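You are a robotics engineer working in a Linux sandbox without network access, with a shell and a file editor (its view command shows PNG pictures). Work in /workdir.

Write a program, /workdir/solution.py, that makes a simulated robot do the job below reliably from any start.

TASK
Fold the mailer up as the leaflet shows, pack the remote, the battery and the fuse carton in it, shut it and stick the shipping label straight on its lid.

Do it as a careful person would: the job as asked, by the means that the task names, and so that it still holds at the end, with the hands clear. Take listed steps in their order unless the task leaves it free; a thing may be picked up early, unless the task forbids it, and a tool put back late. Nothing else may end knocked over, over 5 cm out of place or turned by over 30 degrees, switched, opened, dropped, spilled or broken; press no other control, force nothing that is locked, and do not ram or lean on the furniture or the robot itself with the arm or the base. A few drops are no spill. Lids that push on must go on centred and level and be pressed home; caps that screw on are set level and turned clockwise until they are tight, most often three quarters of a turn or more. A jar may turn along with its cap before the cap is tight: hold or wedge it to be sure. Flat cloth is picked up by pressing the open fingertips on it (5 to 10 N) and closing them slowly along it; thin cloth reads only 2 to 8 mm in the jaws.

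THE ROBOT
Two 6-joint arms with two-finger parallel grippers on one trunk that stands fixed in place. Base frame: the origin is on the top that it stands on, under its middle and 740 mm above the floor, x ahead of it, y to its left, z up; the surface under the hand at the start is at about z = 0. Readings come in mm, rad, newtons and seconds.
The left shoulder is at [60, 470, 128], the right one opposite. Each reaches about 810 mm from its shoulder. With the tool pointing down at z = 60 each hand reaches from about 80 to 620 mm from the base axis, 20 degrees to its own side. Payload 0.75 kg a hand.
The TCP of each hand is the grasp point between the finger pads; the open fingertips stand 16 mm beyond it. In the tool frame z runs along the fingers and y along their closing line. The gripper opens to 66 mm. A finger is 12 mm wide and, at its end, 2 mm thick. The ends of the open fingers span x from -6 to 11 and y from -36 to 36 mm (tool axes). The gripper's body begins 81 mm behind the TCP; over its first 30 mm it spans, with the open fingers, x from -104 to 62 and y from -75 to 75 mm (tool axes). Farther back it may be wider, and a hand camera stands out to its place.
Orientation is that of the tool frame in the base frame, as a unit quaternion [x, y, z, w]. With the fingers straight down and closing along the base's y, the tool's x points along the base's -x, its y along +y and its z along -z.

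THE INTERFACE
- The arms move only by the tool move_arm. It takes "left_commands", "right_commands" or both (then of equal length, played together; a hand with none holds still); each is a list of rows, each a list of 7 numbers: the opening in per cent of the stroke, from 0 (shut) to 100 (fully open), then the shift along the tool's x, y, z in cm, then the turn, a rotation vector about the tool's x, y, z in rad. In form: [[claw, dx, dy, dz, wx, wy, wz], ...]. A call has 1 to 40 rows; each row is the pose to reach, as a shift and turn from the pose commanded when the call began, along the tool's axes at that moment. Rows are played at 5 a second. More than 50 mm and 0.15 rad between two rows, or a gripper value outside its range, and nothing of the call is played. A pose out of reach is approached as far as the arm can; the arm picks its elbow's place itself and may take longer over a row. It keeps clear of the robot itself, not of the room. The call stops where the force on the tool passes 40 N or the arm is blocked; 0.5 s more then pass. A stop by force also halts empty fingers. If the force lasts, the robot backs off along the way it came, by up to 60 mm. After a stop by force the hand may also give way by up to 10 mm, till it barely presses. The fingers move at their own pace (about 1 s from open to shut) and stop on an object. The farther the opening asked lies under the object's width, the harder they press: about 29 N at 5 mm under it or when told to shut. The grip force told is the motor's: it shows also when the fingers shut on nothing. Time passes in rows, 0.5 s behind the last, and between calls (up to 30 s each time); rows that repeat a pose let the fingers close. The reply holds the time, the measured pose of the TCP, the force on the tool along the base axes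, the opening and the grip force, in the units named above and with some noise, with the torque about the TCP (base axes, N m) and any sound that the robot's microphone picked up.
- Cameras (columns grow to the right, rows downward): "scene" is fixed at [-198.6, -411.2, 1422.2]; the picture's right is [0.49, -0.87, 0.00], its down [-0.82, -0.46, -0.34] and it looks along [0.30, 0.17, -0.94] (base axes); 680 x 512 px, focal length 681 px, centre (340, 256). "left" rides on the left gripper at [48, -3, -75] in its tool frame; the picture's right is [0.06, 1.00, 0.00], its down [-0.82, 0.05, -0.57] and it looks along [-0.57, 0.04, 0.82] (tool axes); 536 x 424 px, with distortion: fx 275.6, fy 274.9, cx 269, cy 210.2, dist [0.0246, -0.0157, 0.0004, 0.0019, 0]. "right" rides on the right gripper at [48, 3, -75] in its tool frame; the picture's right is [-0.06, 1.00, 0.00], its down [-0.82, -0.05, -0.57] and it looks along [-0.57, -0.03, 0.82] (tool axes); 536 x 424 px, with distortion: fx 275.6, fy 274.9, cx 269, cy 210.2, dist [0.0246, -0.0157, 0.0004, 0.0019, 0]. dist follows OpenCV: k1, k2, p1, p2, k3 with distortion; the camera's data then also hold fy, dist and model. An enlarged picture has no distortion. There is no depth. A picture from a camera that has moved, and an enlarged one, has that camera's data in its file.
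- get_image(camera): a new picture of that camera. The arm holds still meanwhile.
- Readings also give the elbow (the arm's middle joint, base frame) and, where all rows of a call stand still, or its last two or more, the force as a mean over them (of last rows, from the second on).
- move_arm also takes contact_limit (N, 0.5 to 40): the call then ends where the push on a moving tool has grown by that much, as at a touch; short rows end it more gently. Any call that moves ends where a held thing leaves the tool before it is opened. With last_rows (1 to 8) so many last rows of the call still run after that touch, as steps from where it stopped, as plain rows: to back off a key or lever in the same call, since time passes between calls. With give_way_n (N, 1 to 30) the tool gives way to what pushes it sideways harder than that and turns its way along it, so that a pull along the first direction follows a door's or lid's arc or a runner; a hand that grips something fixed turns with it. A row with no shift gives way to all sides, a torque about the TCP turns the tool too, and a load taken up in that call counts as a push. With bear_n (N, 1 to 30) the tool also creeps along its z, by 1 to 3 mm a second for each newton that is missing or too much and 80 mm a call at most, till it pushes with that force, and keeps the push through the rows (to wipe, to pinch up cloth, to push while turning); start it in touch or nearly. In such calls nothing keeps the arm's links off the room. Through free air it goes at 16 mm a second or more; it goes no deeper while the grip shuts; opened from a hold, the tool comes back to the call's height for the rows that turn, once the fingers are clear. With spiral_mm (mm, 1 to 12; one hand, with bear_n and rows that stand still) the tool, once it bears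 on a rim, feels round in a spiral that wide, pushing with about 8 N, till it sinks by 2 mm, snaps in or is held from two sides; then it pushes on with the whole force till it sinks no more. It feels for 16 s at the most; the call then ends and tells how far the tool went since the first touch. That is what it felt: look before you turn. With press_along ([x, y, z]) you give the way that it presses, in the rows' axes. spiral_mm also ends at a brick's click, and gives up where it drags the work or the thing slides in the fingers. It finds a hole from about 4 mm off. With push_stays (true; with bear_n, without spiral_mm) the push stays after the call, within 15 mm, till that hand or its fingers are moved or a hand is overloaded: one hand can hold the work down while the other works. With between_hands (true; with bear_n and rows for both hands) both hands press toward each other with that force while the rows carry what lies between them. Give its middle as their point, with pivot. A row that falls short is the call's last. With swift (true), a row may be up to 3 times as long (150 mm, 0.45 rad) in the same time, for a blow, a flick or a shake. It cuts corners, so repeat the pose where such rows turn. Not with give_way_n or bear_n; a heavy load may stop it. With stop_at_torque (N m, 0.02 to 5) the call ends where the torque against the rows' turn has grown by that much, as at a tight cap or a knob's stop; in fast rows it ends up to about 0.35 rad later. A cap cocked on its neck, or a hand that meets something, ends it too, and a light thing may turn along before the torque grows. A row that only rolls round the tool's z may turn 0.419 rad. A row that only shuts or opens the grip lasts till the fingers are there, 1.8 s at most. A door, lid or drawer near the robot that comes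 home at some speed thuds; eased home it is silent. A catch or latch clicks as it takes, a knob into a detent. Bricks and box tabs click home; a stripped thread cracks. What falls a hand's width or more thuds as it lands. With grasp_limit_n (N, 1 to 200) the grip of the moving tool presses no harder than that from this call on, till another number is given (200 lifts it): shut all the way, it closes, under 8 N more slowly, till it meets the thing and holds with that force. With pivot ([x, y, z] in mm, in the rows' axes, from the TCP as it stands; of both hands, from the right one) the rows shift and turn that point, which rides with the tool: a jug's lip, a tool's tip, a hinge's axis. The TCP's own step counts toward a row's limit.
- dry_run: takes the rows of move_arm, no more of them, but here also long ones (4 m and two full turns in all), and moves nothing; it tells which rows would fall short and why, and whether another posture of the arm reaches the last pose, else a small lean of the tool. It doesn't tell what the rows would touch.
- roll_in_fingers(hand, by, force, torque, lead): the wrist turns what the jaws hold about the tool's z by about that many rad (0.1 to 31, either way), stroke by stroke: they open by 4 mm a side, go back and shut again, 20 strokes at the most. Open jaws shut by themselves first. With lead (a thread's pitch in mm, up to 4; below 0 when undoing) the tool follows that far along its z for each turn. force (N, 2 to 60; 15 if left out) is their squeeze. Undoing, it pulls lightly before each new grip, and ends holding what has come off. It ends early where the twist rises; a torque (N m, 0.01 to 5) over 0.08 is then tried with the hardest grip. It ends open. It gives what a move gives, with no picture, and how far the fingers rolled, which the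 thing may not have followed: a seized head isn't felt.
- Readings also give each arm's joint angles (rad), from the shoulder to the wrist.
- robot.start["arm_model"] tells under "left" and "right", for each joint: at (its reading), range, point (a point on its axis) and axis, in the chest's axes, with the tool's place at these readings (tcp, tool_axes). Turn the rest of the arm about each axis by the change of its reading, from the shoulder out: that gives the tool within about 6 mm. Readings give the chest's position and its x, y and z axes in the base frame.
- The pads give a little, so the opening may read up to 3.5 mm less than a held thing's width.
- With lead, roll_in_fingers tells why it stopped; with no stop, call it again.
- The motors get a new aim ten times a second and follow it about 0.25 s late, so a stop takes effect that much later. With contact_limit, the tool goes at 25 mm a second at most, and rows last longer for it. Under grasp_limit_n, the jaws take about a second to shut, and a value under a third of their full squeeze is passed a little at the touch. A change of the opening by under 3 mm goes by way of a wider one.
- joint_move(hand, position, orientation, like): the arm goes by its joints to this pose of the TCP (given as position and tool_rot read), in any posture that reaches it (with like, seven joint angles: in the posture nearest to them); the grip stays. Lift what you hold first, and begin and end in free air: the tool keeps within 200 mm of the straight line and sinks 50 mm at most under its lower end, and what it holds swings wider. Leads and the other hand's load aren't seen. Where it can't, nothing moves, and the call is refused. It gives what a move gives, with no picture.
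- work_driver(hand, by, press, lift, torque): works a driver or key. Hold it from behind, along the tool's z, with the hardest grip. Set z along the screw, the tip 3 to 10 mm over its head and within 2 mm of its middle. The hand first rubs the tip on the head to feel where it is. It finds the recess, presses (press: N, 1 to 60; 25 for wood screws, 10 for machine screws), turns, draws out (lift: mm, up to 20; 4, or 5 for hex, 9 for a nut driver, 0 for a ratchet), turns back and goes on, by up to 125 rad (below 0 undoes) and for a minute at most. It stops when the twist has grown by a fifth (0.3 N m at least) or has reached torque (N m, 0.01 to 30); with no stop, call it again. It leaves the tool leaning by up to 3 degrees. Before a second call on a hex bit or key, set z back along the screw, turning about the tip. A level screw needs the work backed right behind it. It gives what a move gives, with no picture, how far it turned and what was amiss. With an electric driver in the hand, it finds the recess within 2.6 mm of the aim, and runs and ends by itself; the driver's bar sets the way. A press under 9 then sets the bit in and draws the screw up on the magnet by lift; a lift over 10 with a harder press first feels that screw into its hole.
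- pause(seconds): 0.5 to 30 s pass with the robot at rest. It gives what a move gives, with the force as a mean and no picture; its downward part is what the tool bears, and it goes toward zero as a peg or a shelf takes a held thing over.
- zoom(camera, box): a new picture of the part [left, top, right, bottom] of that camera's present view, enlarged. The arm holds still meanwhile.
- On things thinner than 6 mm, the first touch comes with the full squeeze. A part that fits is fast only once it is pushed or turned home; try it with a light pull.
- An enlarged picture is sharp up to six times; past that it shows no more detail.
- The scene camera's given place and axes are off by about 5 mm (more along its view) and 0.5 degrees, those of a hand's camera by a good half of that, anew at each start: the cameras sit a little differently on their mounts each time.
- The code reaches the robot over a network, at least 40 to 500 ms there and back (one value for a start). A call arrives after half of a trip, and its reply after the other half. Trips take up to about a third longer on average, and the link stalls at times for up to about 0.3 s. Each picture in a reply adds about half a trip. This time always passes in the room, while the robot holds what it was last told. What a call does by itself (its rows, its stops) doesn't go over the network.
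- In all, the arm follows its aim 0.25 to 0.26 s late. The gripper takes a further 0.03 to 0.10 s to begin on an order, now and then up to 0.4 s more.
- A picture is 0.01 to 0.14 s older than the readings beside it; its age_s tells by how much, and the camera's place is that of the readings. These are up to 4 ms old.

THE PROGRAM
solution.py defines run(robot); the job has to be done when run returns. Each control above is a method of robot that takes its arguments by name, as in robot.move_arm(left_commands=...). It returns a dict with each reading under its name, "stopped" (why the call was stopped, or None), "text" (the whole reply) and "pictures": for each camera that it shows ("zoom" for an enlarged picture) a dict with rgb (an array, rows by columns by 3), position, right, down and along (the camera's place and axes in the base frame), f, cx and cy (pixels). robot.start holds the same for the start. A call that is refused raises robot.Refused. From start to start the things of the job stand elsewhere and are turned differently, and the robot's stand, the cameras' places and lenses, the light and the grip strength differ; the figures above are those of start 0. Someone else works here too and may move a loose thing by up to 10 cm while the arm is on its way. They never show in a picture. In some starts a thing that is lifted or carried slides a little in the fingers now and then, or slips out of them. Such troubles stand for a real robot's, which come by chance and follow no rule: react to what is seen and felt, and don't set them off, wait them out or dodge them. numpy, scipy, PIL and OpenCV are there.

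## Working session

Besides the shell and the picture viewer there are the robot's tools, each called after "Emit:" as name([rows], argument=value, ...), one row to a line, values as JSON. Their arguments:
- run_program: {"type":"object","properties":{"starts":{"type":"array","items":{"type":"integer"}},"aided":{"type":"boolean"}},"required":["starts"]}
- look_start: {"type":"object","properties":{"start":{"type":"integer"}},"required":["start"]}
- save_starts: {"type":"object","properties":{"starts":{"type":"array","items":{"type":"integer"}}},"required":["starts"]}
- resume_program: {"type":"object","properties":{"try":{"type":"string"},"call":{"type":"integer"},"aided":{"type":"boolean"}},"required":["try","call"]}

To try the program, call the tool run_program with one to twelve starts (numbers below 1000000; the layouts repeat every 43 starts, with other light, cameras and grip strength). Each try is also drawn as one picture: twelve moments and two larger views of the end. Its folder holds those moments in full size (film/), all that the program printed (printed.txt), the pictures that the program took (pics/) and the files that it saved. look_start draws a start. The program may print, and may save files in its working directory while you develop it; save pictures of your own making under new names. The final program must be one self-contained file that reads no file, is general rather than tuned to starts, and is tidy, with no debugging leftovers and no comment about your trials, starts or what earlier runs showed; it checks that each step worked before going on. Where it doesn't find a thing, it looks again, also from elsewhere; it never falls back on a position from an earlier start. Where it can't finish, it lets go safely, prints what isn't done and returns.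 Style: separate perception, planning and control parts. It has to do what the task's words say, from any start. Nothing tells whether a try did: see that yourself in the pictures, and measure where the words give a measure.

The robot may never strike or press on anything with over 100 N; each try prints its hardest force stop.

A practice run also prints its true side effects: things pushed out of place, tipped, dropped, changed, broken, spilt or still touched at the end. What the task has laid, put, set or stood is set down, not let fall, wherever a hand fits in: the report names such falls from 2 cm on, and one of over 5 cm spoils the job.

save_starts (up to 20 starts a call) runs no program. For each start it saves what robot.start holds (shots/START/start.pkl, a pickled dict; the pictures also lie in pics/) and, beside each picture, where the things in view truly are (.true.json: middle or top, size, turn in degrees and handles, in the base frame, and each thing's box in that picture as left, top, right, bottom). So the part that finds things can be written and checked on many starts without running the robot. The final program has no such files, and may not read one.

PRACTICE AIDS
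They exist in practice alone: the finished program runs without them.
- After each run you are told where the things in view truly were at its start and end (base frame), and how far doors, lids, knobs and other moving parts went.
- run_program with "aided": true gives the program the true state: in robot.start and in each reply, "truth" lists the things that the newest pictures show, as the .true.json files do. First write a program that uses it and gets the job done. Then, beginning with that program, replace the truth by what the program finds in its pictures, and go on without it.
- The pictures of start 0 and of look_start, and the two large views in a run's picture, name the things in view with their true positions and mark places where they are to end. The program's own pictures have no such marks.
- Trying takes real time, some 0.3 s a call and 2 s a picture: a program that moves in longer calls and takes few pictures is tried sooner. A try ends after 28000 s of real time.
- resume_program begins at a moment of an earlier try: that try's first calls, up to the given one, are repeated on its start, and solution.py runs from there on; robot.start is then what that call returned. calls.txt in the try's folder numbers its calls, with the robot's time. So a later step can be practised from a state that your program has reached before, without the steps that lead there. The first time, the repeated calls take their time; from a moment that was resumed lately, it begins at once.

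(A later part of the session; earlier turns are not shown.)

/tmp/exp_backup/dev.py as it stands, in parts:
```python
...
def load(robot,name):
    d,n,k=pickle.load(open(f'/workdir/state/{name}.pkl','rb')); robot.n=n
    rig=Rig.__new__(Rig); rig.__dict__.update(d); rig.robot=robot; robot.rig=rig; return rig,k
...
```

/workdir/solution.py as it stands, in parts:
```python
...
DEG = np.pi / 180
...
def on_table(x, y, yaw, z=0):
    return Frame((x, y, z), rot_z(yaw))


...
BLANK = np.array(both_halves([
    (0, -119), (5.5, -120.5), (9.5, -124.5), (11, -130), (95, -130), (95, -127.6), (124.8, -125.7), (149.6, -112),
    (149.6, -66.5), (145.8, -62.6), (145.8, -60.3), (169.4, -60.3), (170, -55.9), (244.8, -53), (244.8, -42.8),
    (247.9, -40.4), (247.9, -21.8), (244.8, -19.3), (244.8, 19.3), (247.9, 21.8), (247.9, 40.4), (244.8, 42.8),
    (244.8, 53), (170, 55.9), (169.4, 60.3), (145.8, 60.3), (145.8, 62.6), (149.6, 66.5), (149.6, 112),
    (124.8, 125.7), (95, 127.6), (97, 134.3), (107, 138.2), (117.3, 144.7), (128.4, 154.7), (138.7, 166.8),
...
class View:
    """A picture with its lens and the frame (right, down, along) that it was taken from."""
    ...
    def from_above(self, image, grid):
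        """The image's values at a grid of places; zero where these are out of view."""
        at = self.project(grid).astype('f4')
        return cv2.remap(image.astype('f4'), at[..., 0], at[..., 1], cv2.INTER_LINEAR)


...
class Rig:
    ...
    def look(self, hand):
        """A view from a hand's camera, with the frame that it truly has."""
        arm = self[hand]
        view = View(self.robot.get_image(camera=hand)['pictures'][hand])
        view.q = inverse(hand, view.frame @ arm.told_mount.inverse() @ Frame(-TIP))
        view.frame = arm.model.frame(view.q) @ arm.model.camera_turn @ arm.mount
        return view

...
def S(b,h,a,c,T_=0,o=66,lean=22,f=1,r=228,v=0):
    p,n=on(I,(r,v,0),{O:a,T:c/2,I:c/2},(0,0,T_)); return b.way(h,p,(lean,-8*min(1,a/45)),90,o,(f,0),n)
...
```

```bash
cd /workdir && cat exp/b2.py exp/b3.py exp/lab0.py exp/m.py tools/dry.py mk.sh tools/last.sh tools/lid.sh; nproc; free -g; python3 -c "import cv2,scipy,numpy;print(cv2.__version__,scipy.__version__,numpy.__version__)"; python3 -c "import matplotlib; print(matplotlib.__version__)"
```

```text
O,T,I=('outer',1),('rim',1),('inner',1)
def S(b,h,a,c,T_=0,o=66,lean=22,f=1,r=228,v=0):
    p,n=on(I,(r,v,0),{O:a,T:c/2,I:c/2},(0,0,T_)); return b.way(h,p,(lean,-8*min(1,a/45)),90,o,(f,0),n)
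def prelift(b,h):
    rig=b.rig; o=OTHER[h]; s=SIDE[h]; fw=b.angles['front']
    G=lambda a,z,op,f=0:b.way(o,on('front',(26,-59-50,1.5),{'front':a})[0]+UP*z,(8,0),0,op,push=(0,0,-f))
    rig.move({o:[b.way(o,(150,-70,110),(15,0),20,40),G(fw,55,40),G(fw,0,40)],h:[b.way(h,(256,-25,z),(20,0),90,66,(1,0)) for z in (100,40,8)]})
    b.mv(o,G(90,0,25)); b.mv(o,G(90,0,0)); b.mv(o,G(90,30,0),speed=60); b.sh('held',o)
    b.mv(h,S(b,h,4,0,r=238,v=-25),speed=60)
    rig.move({o:[G(90,15,0),G(90,0,0,6),G(90,0,0,7)],h:[S(b,h,a,5,t,r=r,v=-25) for a,t,r in((15,1,234),(30,1.5,230),(45,1.5,228),(60,1.5,228))]},speed=70); b.sh('bent',o,h); wait(rig,1)
    rig.move({o:G(90,0,0),h:[S(b,h,40,0),S(b,h,20,0,r=240)]}); b.mv(o,G(90,0,30)); b.mv(o,G(90,55,30)); track(b,{('outer',s):18,('rim',s):0,('inner',s):0}); b.sh('let')
def roll(b,h,first=True):
    rig=b.rig; o=OTHER[h]; s=SIDE[h]
    def P(f,u,z,lean,op,fu=0,fz=0): return b.way(h,(u,-2,z),(lean,-9),88,op,(f,0),(fu,0,fz))
    b.mv(o,b.way(o,(50,-8,100),(8,-5),90,0)); hold(b,o,50,-5,(8,-5),90,z=60); b.angles['outer',s]=0
    work(b,h,[S(b,h,x,5,1.4,r=r) for x,r in ((30,230),(45,226),(60,222),(75,220))]+[P(1,98,121,22,40,-2),P(1,78,116,22,34,-3,-1),P(1,61,106,22,34,-3,-3),P(1,53,90,22,30,-2,-4),P(1,52,80,22,30,-1,-4)],speed=90); b.sh('over',h)
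    work(b,h,[P(1,52,80,22,20,-1,-4),P(1,52,80,20,8,-1,-4),P(-1,46,84,10,8,-1,-4)]+[P(-1,50,94,6,op,-1,-3) for op in (8,18,28,38,48,58,66)],speed=80); b.sh('wide',h)
    work(b,h,[P(-1,52,80,20,66,0,-4),P(-1,54,78,19,56,0,-4)],speed=60); b.sh('astride',h); rig.look(h)
    unhold(rig,o,6); b.mv(o,[b.way(o,(75,-8,85),(12,-5),90,0),b.way(o,(130,-20,110),(15,-5),90,0)]); b.sh('alone',h)
    N=lambda a,r=58:b.way(o,on('front',(65,-59-r,0),{'front':a})[0],(15,0),10,50,(0,-1))
    B=lambda a,r=156,u=106:b.way(o,on(('wing',1),(u,59+r,0),{'back':a})[0],(22,10),-20,66,(.34,.94))
    if first:
        b.mv(o,[N(75,100),N(68),N(92)],speed=100); b.mv(o,[N(78),N(80,100)],speed=100); b.sh('front',o)
        b.mv(o,[B(100,215,175),B(58,215,165),B(56,175,135),B(60,156,106)]); b.angles['back']=90; b.mv(o,[B(75),B(92)],speed=60); b.sh('back',o)
        track(b)
    for w in ([(50,70,18,52),(52,62,13,48),(54,54,8,45),(58,48,4,41),(63,42,2,36)],[(69,38,2,30),(76,36,2,23),(82,35,3,17),(88,35,4,12)]):
        b.mv(h,[P(-1,*x,0,-4) for x in w],speed=50); b.sh(f'c',h); track(b)
    C=lambda lean,op,f=0:b.way(h,(95,-2,35),(lean,-9),88,op,None,(0,0,-f))
    for k in range(3):
        b.mv(h,C(4,0,4)); b.sh('pinch',h)
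        b.mv(h,[C(4,0,14),C(4,0,24)]); b.sh('press',h)
        b.mv(h,C(-12,0,24),turn=.3); b.sh('tilt',h); track(b,{('rim',s):90})
        b.mv(h,C(-8,16,0)); b.mv(h,C(4,16,0)); b.sh('loose',h)
        if b.angles['rim',s]>86: break
    b.mv(h,Way(None,45)); b.sh('open',h); rig.look(h)
    if first: b.mv(o,[B(78),B(76,175,135),B(76,215,165),B(76,215,245)]); b.mv(o,b.way(o,(230,-20,130),(15,-5),-20,40))
    unhold(rig,h,80); b.mv(h,b.way(h,(200,-20,110),(15,-5),90,66)); snap(rig,b.M,(0,0,40),160); track(b,{('inner',s):90,'back':88,'front':88}); b.sh('end')
def seat(b,h):
    s=SIDE[h]; P=lambda z,f=0:b.way(h,(92,-18,z),(0,-6),0,0,None,(0,0,-f))
    b.mv(h,[b.way(h,(170,-40,110),(10,-6),0,0),P(105),P(88)],learn=.4); b.mv(h,[P(75),P(74,15)],speed=40); b.sh('seat',h); b.mv(h,P(74,30)); b.sh('seat',h); wait(b.rig,1)
    b.mv(h,[P(75),P(100),b.way(h,(200,-30,120),(15,-5),0,0)]); track(b,{('rim',s):90}); b.sh('seated')
def wing(b,h,top=160):
    rig=b.rig; o=OTHER[h]; s=SIDE[h]; a0=b.angles['wing',s]
    def A(a,op=66,r=48,T=0):
        p,f=on(('wing',1),(87.2+r,194,0),{('wing',1):a,'back':b.angles['back'],'lid':b.angles['lid']},(0,0,T)); return b.way(h,p,(55,8),0,op,(0,-1),f)
    rig.move({o:[b.way(o,(190,-60,110),(15,-8),90,0),b.way(o,(100,-75,100),(8,-8),90,0),b.way(o,(5,-60,100),(2,-8),90,0),b.way(o,(5,-15,95),(2,-8),90,0)],h:[b.way(h,(220,10,130),(25,10),0,66),A(30,66,110)]})
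    hold(b,o,5,-13,(2,-8),90,z=60)
    b.mv(h,[A(a0-25,66,90),A(a0-25,66,54)],learn=.3); b.angles['wing',s]=top
    work(b,h,[A(x,66,48,3*(x>a0+10)) for x in np.linspace(a0,115,7)],speed=70); b.sh('wing',h); rig.look(h)
    b.mv(h,[A(x,48*cs(x)[1]+5+(top-x)*.3) for x in np.linspace(125,top,5)],speed=50); b.sh('wing',h); wait(rig,2)
    b.mv(h,[A(140,50),A(120),A(100),A(80),A(60,66,70),A(40,66,110)],speed=100); b.angles['wing',s]=90
    unhold(rig,o,90); rig.move({o:[b.way(o,(5,-70,100),(2,-8),90,0),b.way(o,(200,-70,110),(15,-8),90,0)],h:b.way(h,(220,0,130),(22,5),0,66)}); track(b,{('wing',s):90,'lid':0}); b.sh('rest')
def thing(b,name):
    if DRY: t={'remote':(536,276,75),'battery':(314,396,-126),'fuse carton':(160,280,-49)}[name]
    else:
        b.rig.robot.get_image(camera='scene'); t=[(*t['centre'][:2],t['yaw']) for t in b.rig.robot.truth if t['name']==name]
        t=t[0] if t else {'remote':(536,276,75),'battery':(314,396,-126),'fuse carton':(160,280,-49)}[name]
    T0=on_table(288,51,-89*DEG); return T0@b.off@T0.inverse()@on_table(t[0],t[1],t[2]*DEG)
def margin(b,h,f):
    q=b.rig[h].model.angles(f); return min((q-JOINT_LOW).min(),(JOINT_HIGH-q).min())
def pack(b,h,name,w,u):
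    rig=b.rig; X=thing(b,name); tilt=-np.sign(u)*16
    grip=Frame((0,0,6),hand_axes((0,-10),90)); X=max((X,X@on_table(0,0,np.pi)),key=lambda X:min(margin(b,h,X@grip),.3)-.01*abs(rig[h].model.angles(X@grip)[5]))
    G=X@grip; put=b.M@Frame((u,4,3.5+abs(cs(tilt)[1])*w/2),rot_y(tilt*DEG))@grip
    b.mv(h,[Way(G.shifted(UP*100),66),Way(G.shifted(UP*35))],learn=.4); b.mv(h,Way(G),speed=60); b.mv(h,Way(G,w-4)); b.sh('got',h)
    via=[b.way(h,(200,-60,110),(5,-12),90,w-4),Way(Frame(b.M((u*.5,-55,105)),put.R)),Way(Frame(b.M((u*.6,4,100)),put.R))]
    b.mv(h,[Way(G.shifted(UP*70))]+via,learn=.3); b.mv(h,Way(put.shifted(UP*22)),learn=.4); b.mv(h,Way(put),speed=40); b.sh('put',h)
    b.mv(h,Way(put,w+6)); b.mv(h,[Way(put.shifted(UP*22))]+[Way(x.frame) for x in via[::-1]]); rig.look(h)
    print([(t['name'],b.M.local(t['centre']),t['yaw'],t.get('tilt')) for t in rig.robot.truth if t['name'] in('remote','battery','fuse carton')]); track(b)
def shut(b,h):
    rig=b.rig; o=OTHER[h]; bw=b.angles['back']
    K=lambda z,f=0,u=95.5:b.way(o,(u,-10,z),(47,9),-90,0,None,(0,0,-f))
    def A(E,t,r,u,lean,T=0,back=90,name='tuck'):
        p,f=on(name,(u,244.5+r,-1),{'back':back,'lid':180-back-E,'tuck':t},(0,0,T)); return b.way(h,p,lean,0,0,None,f)
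    def at(E,t=0,back=90): b.angles.update(lid=180-back-E,back=back,tuck=t)
    E0=180-bw-b.angles['lid']
    rig.move({o:[b.way(o,(200,-20,120),(25,8),-90,0),K(95,0,125),K(84)],h:[b.way(h,(220,80,200),(25,10),0,0),A(E0+10,0,50,160,(38,12),0,bw),A(E0+10,0,50,15,(38,12),0,bw)]},learn=.4)
    b.mv(o,[K(76),K(75,12),K(75,26)],speed=40); b.sh('rim',o)
    for Es in ((90,80),(70,),(60,),(48,36),(24,12,2)):
        at(Es[-1]); work(b,h,[A(E,0,np.interp(E,(0,90),(42,50)),E*.66-45,(32+E/15,E/4-10),2) for E in Es],1,speed=90); b.sh(f'E{Es[-1]}',h)
    at(4,60); work(b,h,[A(E,t,48,-45,(32,-12),6) for E,t in ((2,20),(3,40),(5,60))],1,speed=50); b.sh('broken',h); wait(rig,2)
    at(34,28); work(b,h,[A(E,t,48,-45,(32,-5)) for E,t in ((4,35),(15,25),(30,22),(42,20))],1,speed=120); b.sh('sprung',h)
    def D(E,t,lv,ahead=0):
        e=on('tuck',(-45,309.3,0),{'back':90,'lid':90-E,'tuck':t})[0]; return b.way(h,e+(0,-22*np.tan((27+lv)*DEG)-1.5-ahead,-22),(32,lv),0,0,None,None if ahead else (0,3.5,-1))
    work(b,h,[D(50,20,0,25),D(34,28,8,20)],1,speed=120)
    for E,t,lv in ((34,34,8),(38,55,5),(44,75,0),(50,95,-5),(56,114,-8)):
        at(E,t); work(b,h,[D(E,t,lv)],1,speed=50); b.sh(f'D{E} t{t}',h)
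    rig.look(o); wait(rig,2); at(46,66); work(b,h,[D(52,90,-8,1),D(47,66,-8,1),D(47,60,-10,20)],1,speed=100); b.sh('rest'); track(b,{'lid':44,'tuck':66,'back':90}); E1=180-b.angles['back']-b.angles['lid']; t1=b.angles['tuck']
    work(b,h,[A(E1,t1-25,50,-45,(32,-10),0,b.angles['back'])])
    for E,t in ((E1,t1),(E1-4,85),(42,100),(42,113),(32,112),(24,109)):
        at(E,t,88); work(b,h,[A(E,t,46,-45,(32,np.interp(t-E,(30,85),(-10,-22))),(t-t1)/12,88)],1,speed=50); b.sh(f'E{E} t{t}',h)
    rig.look(o)
    work(b,h,[A(23,85,42,-45,(32,-22),0,88),b.way(h,(-20,-95,110),(20,-15),0,0),b.way(h,(0,-90,170),(15,-10),0,0)]); b.sh('free'); rig.look(o); at(0,90)
    b.mv(h,[A(E,0,-15,0,(15,0),0,87,'lid') for E in (55,25,12,3)],speed=70); b.sh('down',h)
    b.mv(h,A(-1,0,-15,0,(15,0),10,87,'lid')); b.sh('home',h); wait(rig,3); b.sh('home',h); unhold(rig,h,60); unhold(rig,o,30)
    rig.move({x:b.way(x,(180,0,140),(15,0),0,66) for x in HANDS}); track(b,{'lid':90,'tuck':90}); b.sh('end'); rig.look(h)
def label(b,h):
    rig=b.rig; M=b.M; T0=on_table(288,51,-89*DEG); Wd=T0@b.off@T0.inverse(); b.M=Wd@on_table(275,-359,-71*DEG,75); n=(0,-1)
    def lab(t): print(t,[(M.local(Wd(x['centre'])),x['yaw'],x.get('tilt'),x.get('foot_top_z')) for x in rig.robot.truth if 'shipping' in x['name']])
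    G=lambda p,o,f=None,lean=30:b.way(h,p,(0,-lean),0,o,f)
    b.mv(h,[G((0,-40,70),60),G((0,-50,-16),60,n)],learn=.4)
    b.mv(h,[G((0,-30,-14),60,n),G((0,-28,-7),50,n),G((0,-24,0),40,n)]+[G((0,-20,4),o,n) for o in (30,22,14,7,0,0)],speed=35)
    b.mv(h,[G((0,-10,25),0),G((0,15,80),0)],speed=40); b.M=M
    b.mv(h,[G((20,0,160),0,None,42),G((20,0,128),0,None,42)],learn=.4); rig.look(OTHER[h]); lab('above')
    b.mv(h,[G((20,v,z),0,None,42) for v,z in((2,120),(-4,100),(-10,80))],speed=40); lab('laid')
    b.mv(h,[G((20,-10,80),o,n,42) for o in (8,16,24)]+[G((20,-42,84),24,n,42),G((20,-42,110),24,n,42)],speed=40); lab('free'); b.sh('free')
    W=lambda v,z,f=0:b.way(h,(20,v,z),(0,0),90,30,None,(0,0,-f))
    b.mv(h,[W(35,110),W(35,85)]); b.mv(h,[W(35,73,5),W(-35,73,5),W(-35,85)],speed=40); b.mv(h,b.way(h,(180,0,140),(15,0),0,66)); snap(rig,b.M,(0,0,60),160); lab('wiped'); b.sh('end'); rig.look(h)
def label_test(b):
    rig=b.rig; snapL=lambda:rig.zoom(vec(275,-359,75)+np.array([[90,0,0],[-90,0,0],[0,90,0],[0,-90,0]]))
    M0=b.M; Wd=b.M@on_table(288,51,-89*DEG).inverse(); b.M=Wd@on_table(275,-359,-71*DEG,75)
    def lab(t):
        print(t,[(b.M.local(Wd(x['centre'])),x['yaw'],x.get('tilt'),x.get('foot_top_z')) for x in rig.robot.truth if 'label' in x['name']],b.M.local(rig[R].frame.p),rig[R].width,rig[R].force)
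    az,inc=[(-90,60),(-22,14),(-60,35)][b.var]; n=vec(*cs(az))
    G=lambda p,o,f=None,inc=inc:b.way(R,p,n*(90-inc),az+90 if b.var!=1 else az-90,o,f)
    if b.var==0:
        b.mv(R,G((0,-40,90),66),learn=.4); rig.look(R)
        b.mv(R,G((0,-50,-16),60,n),learn=.4); rig.look(R); lab('front')
        b.mv(R,G((0,-30,-14),60,n),speed=40); rig.look(R)
        b.mv(R,[G((0,-28,-7),50,n),G((0,-24,0),40,n),G((0,-20,4),30,n)],speed=30); rig.look(R); lab('bent')
        b.mv(R,[G((0,-20,4),o,n) for o in (22,14,7,0,0)]); lab('shut')
        b.mv(R,G((0,-10,25),0),speed=40); snapL(); lab('peel')
        b.mv(R,G((0,15,70),0),speed=40)
    else:
        p=vec(15,-30,0) if b.var==1 else vec(15,-27,0); d=vec(*n*cs(inc)[0],cs(inc)[1])
        b.mv(R,G(p+d*50+UP*60,40),learn=.4); rig.look(R)
        b.mv(R,G(p+vec(*n,0)*35,40),learn=.4); rig.look(R); lab('front')
        b.mv(R,G(p,40),speed=40,learn=.4); rig.look(R); b.mv(R,G(p,0)); rig.look(R); lab('shut')
        b.mv(R,G(p+(0,0,15),0),speed=40); rig.look(R); snapL(); lab('peel')
        b.mv(R,G(p+(0,15,60),0),speed=40)
    rig.look(R); snapL(); lab('off')
    b.M=M0; L1=b.way(L,(10,10,100),(25,20),-10,66); L2=b.way(L,(10,10,20),(25,20),-10,66); b.M=M0@on_table(50,60,-80*DEG); n=vec(1,0); az=0
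    rig.move({R:G((60,0,130),0),L:L1}); rig.look(L); lab('shown')
    if b.var!=1:
        b.mv(L,L2)
        b.mv(R,G((60,0,50),0,None,48)); rig.look(L); lab('50')
        b.mv(R,G((66,0,30),0,None,48),speed=40); rig.look(L); lab('30')
        b.mv(R,G((72,0,8),0,None,48),speed=40); rig.look(L); lab('8')
        b.mv(R,[G((72,0,8),o,n,48) for o in (8,16,24)]); rig.look(L); lab('open')
        b.mv(R,G((102,0,12),24,n,48),speed=30); rig.look(L); lab('away')
    else:
        b.mv(R,G((60,0,130),40)); wait(rig,2); rig.look(L); lab('open')
def main(robot):
    b=again(robot,'box'); rig=b.rig; b.angles.update({'lid':-4,'back':83}); seat(b,L); wing(b,R); wing(b,L)
    shut(b,R); assert b.angles['lid']>70 and b.angles['tuck']>70; label(b,R)
"""plays solution.py on a perfect robot; reports clearances and joint limits per call"""
import sys,os,pickle,numpy as np
start=int(sys.argv[1]); os.makedirs(f'/tmp/dry/start{start}',exist_ok=True)
src=open('/workdir/solution.py').read(); os.chdir(f'/tmp/dry/start{start}')
G={'__name__':'sol0'}; exec(compile(src,'solution.py','exec',optimize=1),G); globals().update({k:v for k,v in G.items() if k[0]!='_'})
class Fake:
    class Refused(Exception): pass
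    def __init__(s):
        s.start=pickle.load(open(f'/workdir/shots/{start%43}/start.pkl','rb')); s.t=0
    def reply(s):
        r=dict(s.start); r['stopped']=None; r['text']='time_s'
        for h in HANDS:
            F=forward(h,RIG[0][h].wanted); r[h+'_position']=F.p; r[h+'_tool_rot']=Rotation.from_matrix(F.R).as_quat(); r[h+'_width']=RIG[0][h].aim.opening
        return r
    def move_arm(s,**k): s.t+=len(k['left_commands'])/5+.8; return s.reply()
    def pause(s,seconds): s.t+=seconds; return s.reply()
RIG=[None]; trace=[]; fake=Fake(); BENCH=[None]
oc=Arm.command
def command(a,w):
    r=oc(a,w); trace.append((a.hand,w,a.wanted)); return r
Arm.command=command
om=Rig.move
def move(rig,ways,**k):
    RIG[0]=rig; trace.clear(); r=om(rig,ways,**k); o=''
    P={h:[(w,q) for hh,w,q in trace if hh==h] for h in HANDS}
    g=min(gap_between(hand_parts(a.frame,a.opening),hand_parts(b.frame,b.opening)) for (a,_),(b,_) in zip(*P.values()))
    if g<15: o+=f' HANDS {g:.0f}'
    for h in ways:
        Q=np.array([q for _,q in P[h]])
        for j in range(6):
            if Q[:,j].min()<JOINT_LOW[j]+.08 or Q[:,j].max()>JOINT_HIGH[j]: o+=f' {h[0]}q{j} {Q[:,j].min():.2f}..{Q[:,j].max():.2f}'
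        if len(Q)>1 and np.abs(np.diff(Q,axis=0)).max()>.35: o+=f' {h[0]}jump {np.abs(np.diff(Q,axis=0)).max():.2f}'
        z=min(w.frame(s.points)[:,2].min() for w,_ in P[h] for s in GRIPPER)
        if z<20: o+=f' {h[0]}low {z:.0f}'
        b=BENCH[0]
        if b:
            fr=panel_frames(b.angles)
            for n in PANELS:
                if np.allclose(fr[n].R,np.eye(3)): continue
                g=min(gap_between(hand_parts(w.frame,w.opening),[(b.M@fr[n],PANEL_SOLIDS[n])]) for w,_ in P[h])
                if g<4: o+=f' {h[0]}:{n} {g:.0f}'
    if o:
        import traceback; fs=[f for f in traceback.extract_stack() if f.filename=='solution.py']; f=[f for f in fs if f.name not in('mv','both')][-1]
        print(f'#{rig.robot.n} {f.name}: {src.splitlines()[f.lineno-1].strip()[:50]} ->',o)
    return r
Rig.move=move
ob=Bench.__init__
def bi(b,*a): ob(b,*a); BENCH[0]=b
Bench.__init__=bi
Rig.look=Rig.zoom=lambda *a,**k:None
G['show']=G['save']=lambda *a,**k:None; G['DRY']=True
import builtins; G['print']=lambda *a:builtins.print(*a) if str(a[0]).strip() else None
G['run'](fake); print('sim time',round(fake.t))
#!/bin/bash
cd /workdir; if [ -z "$1" ]; then cat src/*.py > solution.py; else cat src/*.py exp/dev.py "$@" > solution.py; fi; python3 -m py_compile solution.py; date
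#!/bin/bash
cd /workdir; N=$(ls runs | tail -1 | cut -c1-3); for R in runs/${N}_*; do echo "== $R"; grep -v '^ *$' $R/printed.txt | cut -c1-${1:-260}; done; date
grep -v '^$' /workdir/runs/$(ls /workdir/runs | tail -1)/printed.txt | sed -E 's/ [lr]([bf]e|iw|ow|wt)=[0-9]*//g; s/ t0//; s/; the commanded pose.*//; s/array//g; s/out of reach, approached as far as the arm can//' | cut -c1-210
2
               total        used        free      shared  buff/cache   available
Mem:               3           0           3           0           0           3
Swap:              0           0           0
4.12.0 1.16.1 2.3.5Traceback (most recent call last):
  File "<string>", line 1, in <module>
    import matplotlib; print(matplotlib.__version__)
    ^^^^^^^^^^^^^^^^^
ModuleNotFoundError: No module named 'matplotlib'
```

```bash
cd /workdir && ls shots/3 shots/3/pics && cat shots/3/pics/*scene.true.json | python3 -c "
import json,sys
d=json.load(sys.stdin)
for t in (d if isinstance(d,list) else d.get('things',d)): print(t)
" | cut -c1-420; ls runs/031_start65 runs/031_start65/pics | head -40
```

```text
shots/3:
pics
start.pkl

shots/3/pics:
000_left.json
000_left.png
000_left.true.json
000_right.json
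000_right.png
000_right.true.json
000_scene.json
000_scene.png
000_scene.true.json
{'name': 'mailer', 'centre': [204.0, -16.0, 2.0], 'size': [196.0, 118.0, 3.0], 'yaw': -108.0, 'tilt': 0, 'foot_top_z': [0.0, 3.0], 'box': [250, 201, 340, 293]}
{'name': 'remote', 'centre': [372.0, 279.0, 8.0], 'size': [48.0, 100.0, 16.0], 'yaw': -98.0, 'tilt': 0, 'foot_top_z': [0.0, 17.0], 'box': [215, 109, 255, 148]}
{'name': 'mailer inside', 'top': [208.0, -17.0, 3.0], 'size': [152.0, 91.0], 'yaw': -108.0}
{'name': 'battery', 'centre': [459.0, 131.0, 8.0], 'size': [40.0, 66.0, 16.0], 'yaw': 173.0, 'tilt': 0, 'foot_top_z': [0.0, 16.0], 'box': [289, 118, 319, 146]}
{'name': 'fuse carton', 'centre': [169.0, 278.0, 8.0], 'size': [42.0, 60.0, 16.0], 'yaw': 27.0, 'tilt': 0, 'foot_top_z': [0.0, 16.0], 'box': [172, 182, 201, 202]}
{'name': 'shipping label', 'centre': [226.0, -418.0, 75.0], 'size': [58.0, 80.0, 0.0], 'yaw': -113.0, 'tilt': 0, 'foot_top_z': [75.0, 76.0], 'box': [442, 306, 472, 347]}
{'name': 'mailer lid', 'centre': [382.0, -74.0, 2.0], 'moves': 'turns', 'axis': [-0.31, -0.95, 0.0], 'pivot': [328.0, -56.0, 2.0], 'now': -0.0, 'shut_open': [90.0, 0.0], 'box': [316, 176, 398, 241]}
{'name': 'mailer back wall', 'centre': [294.0, -45.0, 2.0], 'moves': 'turns', 'axis': [-0.31, -0.95, 0.0], 'pivot': [260.0, -34.0, 2.0], 'now': -0.0, 'shut_open': [90.0, 0.0], 'box': [290, 185, 363, 261]}
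{'name': 'mailer right lid wing', 'centre': [347.0, -182.0, 2.0], 'handles': [[349.0, -211.0, 2.0]], 'moves': 'turns', 'axis': [-0.95, 0.31, 0.0], 'pivot': [354.0, -156.0, 2.0], 'now': 0.0, 'shut_open': [90.0, 0.0], 'box': [362, 214, 405, 248]}
{'name': 'mailer right back ear', 'centre': [255.0, -160.0, 2.0], 'handles': [[245.0, -178.0, 2.0]], 'moves': 'turns', 'axis': [-0.95, 0.31, 0.0], 'pivot': [265.0, -135.0, 2.0], 'now': 0.0, 'shut_open': [90.0, 0.0], 'box': [340, 244, 371, 277]}
{'name': 'mailer tuck flap', 'centre': [467.0, -101.0, 2.0], 'handles': [[490.0, -109.0, 2.0]], 'moves': 'turns', 'axis': [-0.31, -0.95, 0.0], 'pivot': [437.0, -91.0, 2.0], 'now': -0.0, 'shut_open': [90.0, 0.0], 'box': [370, 150, 413, 211]}
{'name': 'mailer left lid wing', 'centre': [417.0, 34.0, 2.0], 'handles': [[437.0, 57.0, 2.0]], 'moves': 'turns', 'axis': [0.95, -0.31, 0.0], 'pivot': [408.0, 10.0, 2.0], 'now': 0.0, 'shut_open': [90.0, 0.0], 'box': [313, 152, 331, 186]}
{'name': 'mailer left back ear', 'centre': [330.0, 71.0, 2.0], 'handles': [[333.0, 92.0, 2.0]], 'moves': 'turns', 'axis': [0.95, -0.31, 0.0], 'pivot': [324.0, 45.0, 2.0], 'now': 0.0, 'shut_open': [90.0, 0.0], 'box': [279, 173, 312, 201]}
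{'name': 'mailer left inner wall', 'centre': [269.0, 185.0, 2.0], 'handles': [[278.0, 211.0, 2.0]], 'moves': 'turns', 'axis': [0.95, -0.31, 0.0], 'pivot': [259.0, 152.0, 2.0], 'now': 0.0, 'shut_open': [90.0, 0.0], 'box': [216, 158, 269, 204]}
{'name': 'mailer right outer wall', 'centre': [163.0, -143.0, 2.0], 'moves': 'turns', 'axis': [-0.95, 0.31, 0.0], 'pivot': [174.0, -109.0, 2.0], 'now': -0.0, 'shut_open': [90.0, 0.0], 'box': [300, 262, 359, 317]}
{'name': 'mailer left wall top', 'centre': [258.0, 149.0, 2.0], 'moves': 'turns', 'axis': [0.95, -0.31, 0.0], 'pivot': [256.0, 145.0, 2.0], 'now': 0.0, 'shut_open': [90.0, 0.0], 'box': [232, 178, 271, 206]}
runs/031_start65:
calls.txt
film
film.png
log.pkl
pics
printed.txt
solution.py

runs/031_start65/pics:
215_zoom.json
215_zoom.png
228_right.json
228_right.png
236_zoom.json
236_zoom.png
242_left.json
242_left.png
250_zoom.json
250_zoom.png
269_left.json
269_left.png
281_left.json
281_left.png
283_left.json
283_left.png
292_zoom.json
292_zoom.png
293_right.json
293_right.png
298_left.json
298_left.png
305_zoom.json
305_zoom.png
306_right.json
306_right.png
```

View /workdir/start0/pics/000_scene.png

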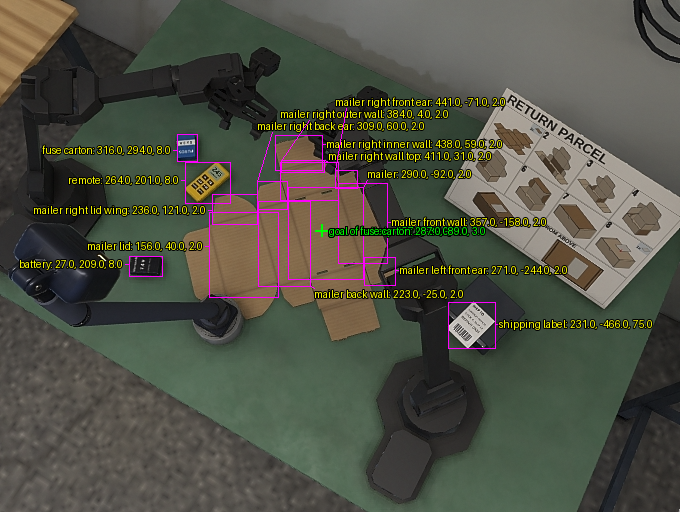

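```bash
cd /workdir && ./mk.sh && cat > tools/layouts.py <<'EOF'
import sys,json,pickle,glob
sys.path.insert(0,'/workdir')
from solution import *
def truth(n):
    T={}
    for f in sorted(glob.glob(f'/workdir/shots/{n}/pics/*.true.json')):
        d=json.load(open(f))
        for t in (d if isinstance(d,list) else d['things']): T[t['name']]=t
    return T
if __name__=='__main__':
  tiles=[]
  for n in range(43):
    T=truth(n); S=pickle.load(open(f'/workdir/shots/{n}/start.pkl','rb')); v=View(S['pictures']['scene'])
    k=4.
    y,x=np.meshgrid(np.arange(680,-680,-k),np.arange(850,-200,-k)); g=np.stack([x,y,0*x],-1)
    im=v.from_above(v.rgb,g).clip(0,255).astype('u1')[...,::-1].copy()
    P=lambda p:np.round(np.c_[(680-p[:,1])/k,(850-p[:,0])/k]).astype('i4')
    def F(t): return on_table(*t['centre'][:2],t['yaw']*DEG)
    def rect(w,h,dy=0): return np.array([[-w/2,-h/2+dy,0],[w/2,-h/2+dy,0],[w/2,h/2+dy,0],[-w/2,h/2+dy,0]])
    row=f'{n:2d}'
    for name,c in(('mailer',(0,200,255)),('remote',(0,255,255)),('battery',(255,255,255)),('fuse carton',(255,150,0)),('shipping label',(0,0,255))):
        if name not in T: row+=f' | {name[:3]} ---'; continue
        t=T[name]; row+=f" | {t['centre'][0]:4.0f} {t['centre'][1]:4.0f} {t['yaw']:4.0f}"
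        o=np.c_[BLANK,0*BLANK[:,0]] if name=='mailer' else rect(*t['size'][:2])
        cv2.polylines(im,[P(F(t)(o))],1,c)
        if 'ship' in name: cv2.polylines(im,[P(F(t)(rect(120,118,42.5)))],1,c)
    print(row,[k for k in T if not k.startswith('mailer') and k not in('remote','battery','fuse carton','shipping label')])
    cv2.putText(im,str(n),(5,20),0,.7,(255,255,255),2); tiles.append(im)
  for i in range(0,43,15):
    t=tiles[i:i+15]; t+=[0*t[0]]*(15-len(t))
    cv2.imwrite(f'/tmp/lay{i//15}.png',np.vstack([np.hstack(t[j:j+5]) for j in(0,5,10)]))
EOF
python3 tools/layouts.py
```

```text
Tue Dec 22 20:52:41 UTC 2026
 0 |  290  -92   45 |  264  201 -106 |   27  209   26 |  316  294  125 |  231 -466 -107 []
 1 |  361  -52   74 |  523  308   77 |  118  227  -42 |  331  342   44 |  410 -336  -81 []
 2 |  287   -5  161 |  152  259  167 |  331  201  122 |  355  378 -112 |  232 -490  -55 []
 3 |  204  -16 -108 |  372  279  -98 |  459  131  173 |  169  278   27 |  226 -418 -113 []
 4 |  183   84 -116 |  455  262  -47 |  329  361  -73 |  160  328  164 |  290 -330  -82 []
 5 |  178 -126  152 |  367 -450   20 |  232 -427  -34 |  633 -272   61 |   38  272  166 []
 6 |  259  -40 -114 |  314  311  -72 |   81  213  -50 |  253  478 -109 |  413 -357  -79 []
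 7 |  240   69 -101 |  493  274 -126 |  283  412   12 |  461  392 -159 |  121 -270 -123 []
 8 |  218   16 -113 |  427  257   73 |  175  257 -135 |  360  409  161 |  284 -417 -102 []
 9 |  269   60  -78 |  397  462  -37 |  125  290 -126 |  331  358  -14 |  330 -294  -95 []
10 |  189  -12 -105 |  514  148  -38 |  254  270  107 |  312  410   85 |  354 -391  -70 []
11 |  331   98 -115 |  214  365  -79 |  242  473  -89 |  424  422  177 |  230 -351  -83 ['label feeder', 'leaflet']
12 |  225   36  -54 |  504  255 -145 |  186  347  151 |  335  422   38 |  183 -327  -88 []
13 |  183   47 -107 |  447  332    2 |  196  446 -145 |  332  398   68 |  180 -285 -124 []
14 |  166 -133  -69 |  423  135  -94 |  184  300   76 |  334  220  168 |  354 -377  -89 []
15 |  369  -40  -81 |  439  199    2 |  110  222   39 |  381  391   -3 |  271 -412  -84 []
16 |  242   31  -77 |  405  337 -149 |   31  232  157 |  196  431 -135 |  162 -340  -78 ['leaflet', 'label feeder']
17 |  300  -77  -91 |  434  132   85 |  112  278   72 |  391  284   74 |  246 -478  -67 []
18 |  396   79   62 |  336  508  -92 |  323  333  101 |  380  409    5 |  335 -268  -97 ['label feeder', 'leaflet']
19 |  233   57 -107 |  310  357 -150 |  432  247   80 |  499  380  -90 |  301 -382  -66 []
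20 |  210   -2 -121 |  206  402 -139 |  418  226  155 |  468  142   76 |  344 -436  -75 []
21 |  170  -30  -89 |  435  157  -81 |  131  324   48 |  348  242  134 |  314 -395 -114 []
22 |  288   51  -89 |  536  276   75 |  314  396 -126 |  160  280  -49 |  275 -359  -71 []
23 |  324  -51  -71 |  458  237  103 |  128  191  121 |  503  380  124 |  208 -350 -113 []
24 |  350  -23  -80 |  186  235  -10 |  253  344  -27 |  456  252  160 |  189 -305  -82 []
25 |  196  121  -95 |  418  455  -45 |  269  426 -113 |  345  333  141 |  341 -280 -118 ['label feeder', 'leaflet']
26 |  433   -3   31 |  131  338  -74 |   94  125 -141 |  251  371   65 |  120 -314  -67 []
27 |  346 -110  -60 |  478  261   -6 |  345  211   16 |  271  357  142 |  255 -481 -115 []
28 |  204   50 -129 |   49  252  146 |  280  302 -102 |  208  381   18 |  304 -286 -101 ['leaflet', 'label feeder']
29 |  385  -25  -38 |  535  380 -118 |  222  250 -170 |  307  482  164 |  270 -294 -116 []
30 |  254 -117 -112 |  356  299  137 |   94  117  -14 |  424  150   16 |  367 -395 -103 []
31 |  218  -35 -125 |  207  356  -38 |  398  381  101 |  337  260  -36 |  418 -390 -102 []
32 |  183   72 -109 |  336  239  174 |   86  290  116 |  252  375   51 |  280 -390  -99 ['label feeder', 'leaflet']
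33 |  278 -169 -117 |  426  122  121 |  218  151  120 |  317  251  -73 |  254 -501 -102 []
34 |  291   26  -98 |  431  317  -80 |   92  327  167 |  294  371  133 |  406 -233 -113 []
35 |  218  -90  -57 |  515  176 -162 |   85  162  113 |  214  154   94 |  394 -462  -89 []
36 |  257  -66  -74 |  565  221   72 |  440  219  -35 |  388  384  160 |  319 -371 -121 []
37 |  179 -173  144 |  497 -215   28 |  500 -485 -133 |  302 -454  156 |   39  200  140 []
38 |  172  -40  -77 |  481  207 -163 |  378  218  -51 |  255  400 -160 |  326 -414  -86 []
39 |  392   59   98 |  113  279  117 |  229  303   84 |  230  546   87 |  122 -225  -78 ['leaflet', 'label feeder']
40 |  256   51  -76 |  390  364  -70 |  114  325   29 |  259  515   90 |  247 -270 -121 []
41 |  134   77  -84 |  449  250 -133 |  259  354  -12 |  459  353  120 |  195 -363 -104 []
42 |  243  -22  -78 |  428  319 -122 |  482  191   88 |  234  376   37 |  257 -399  -95 []
```

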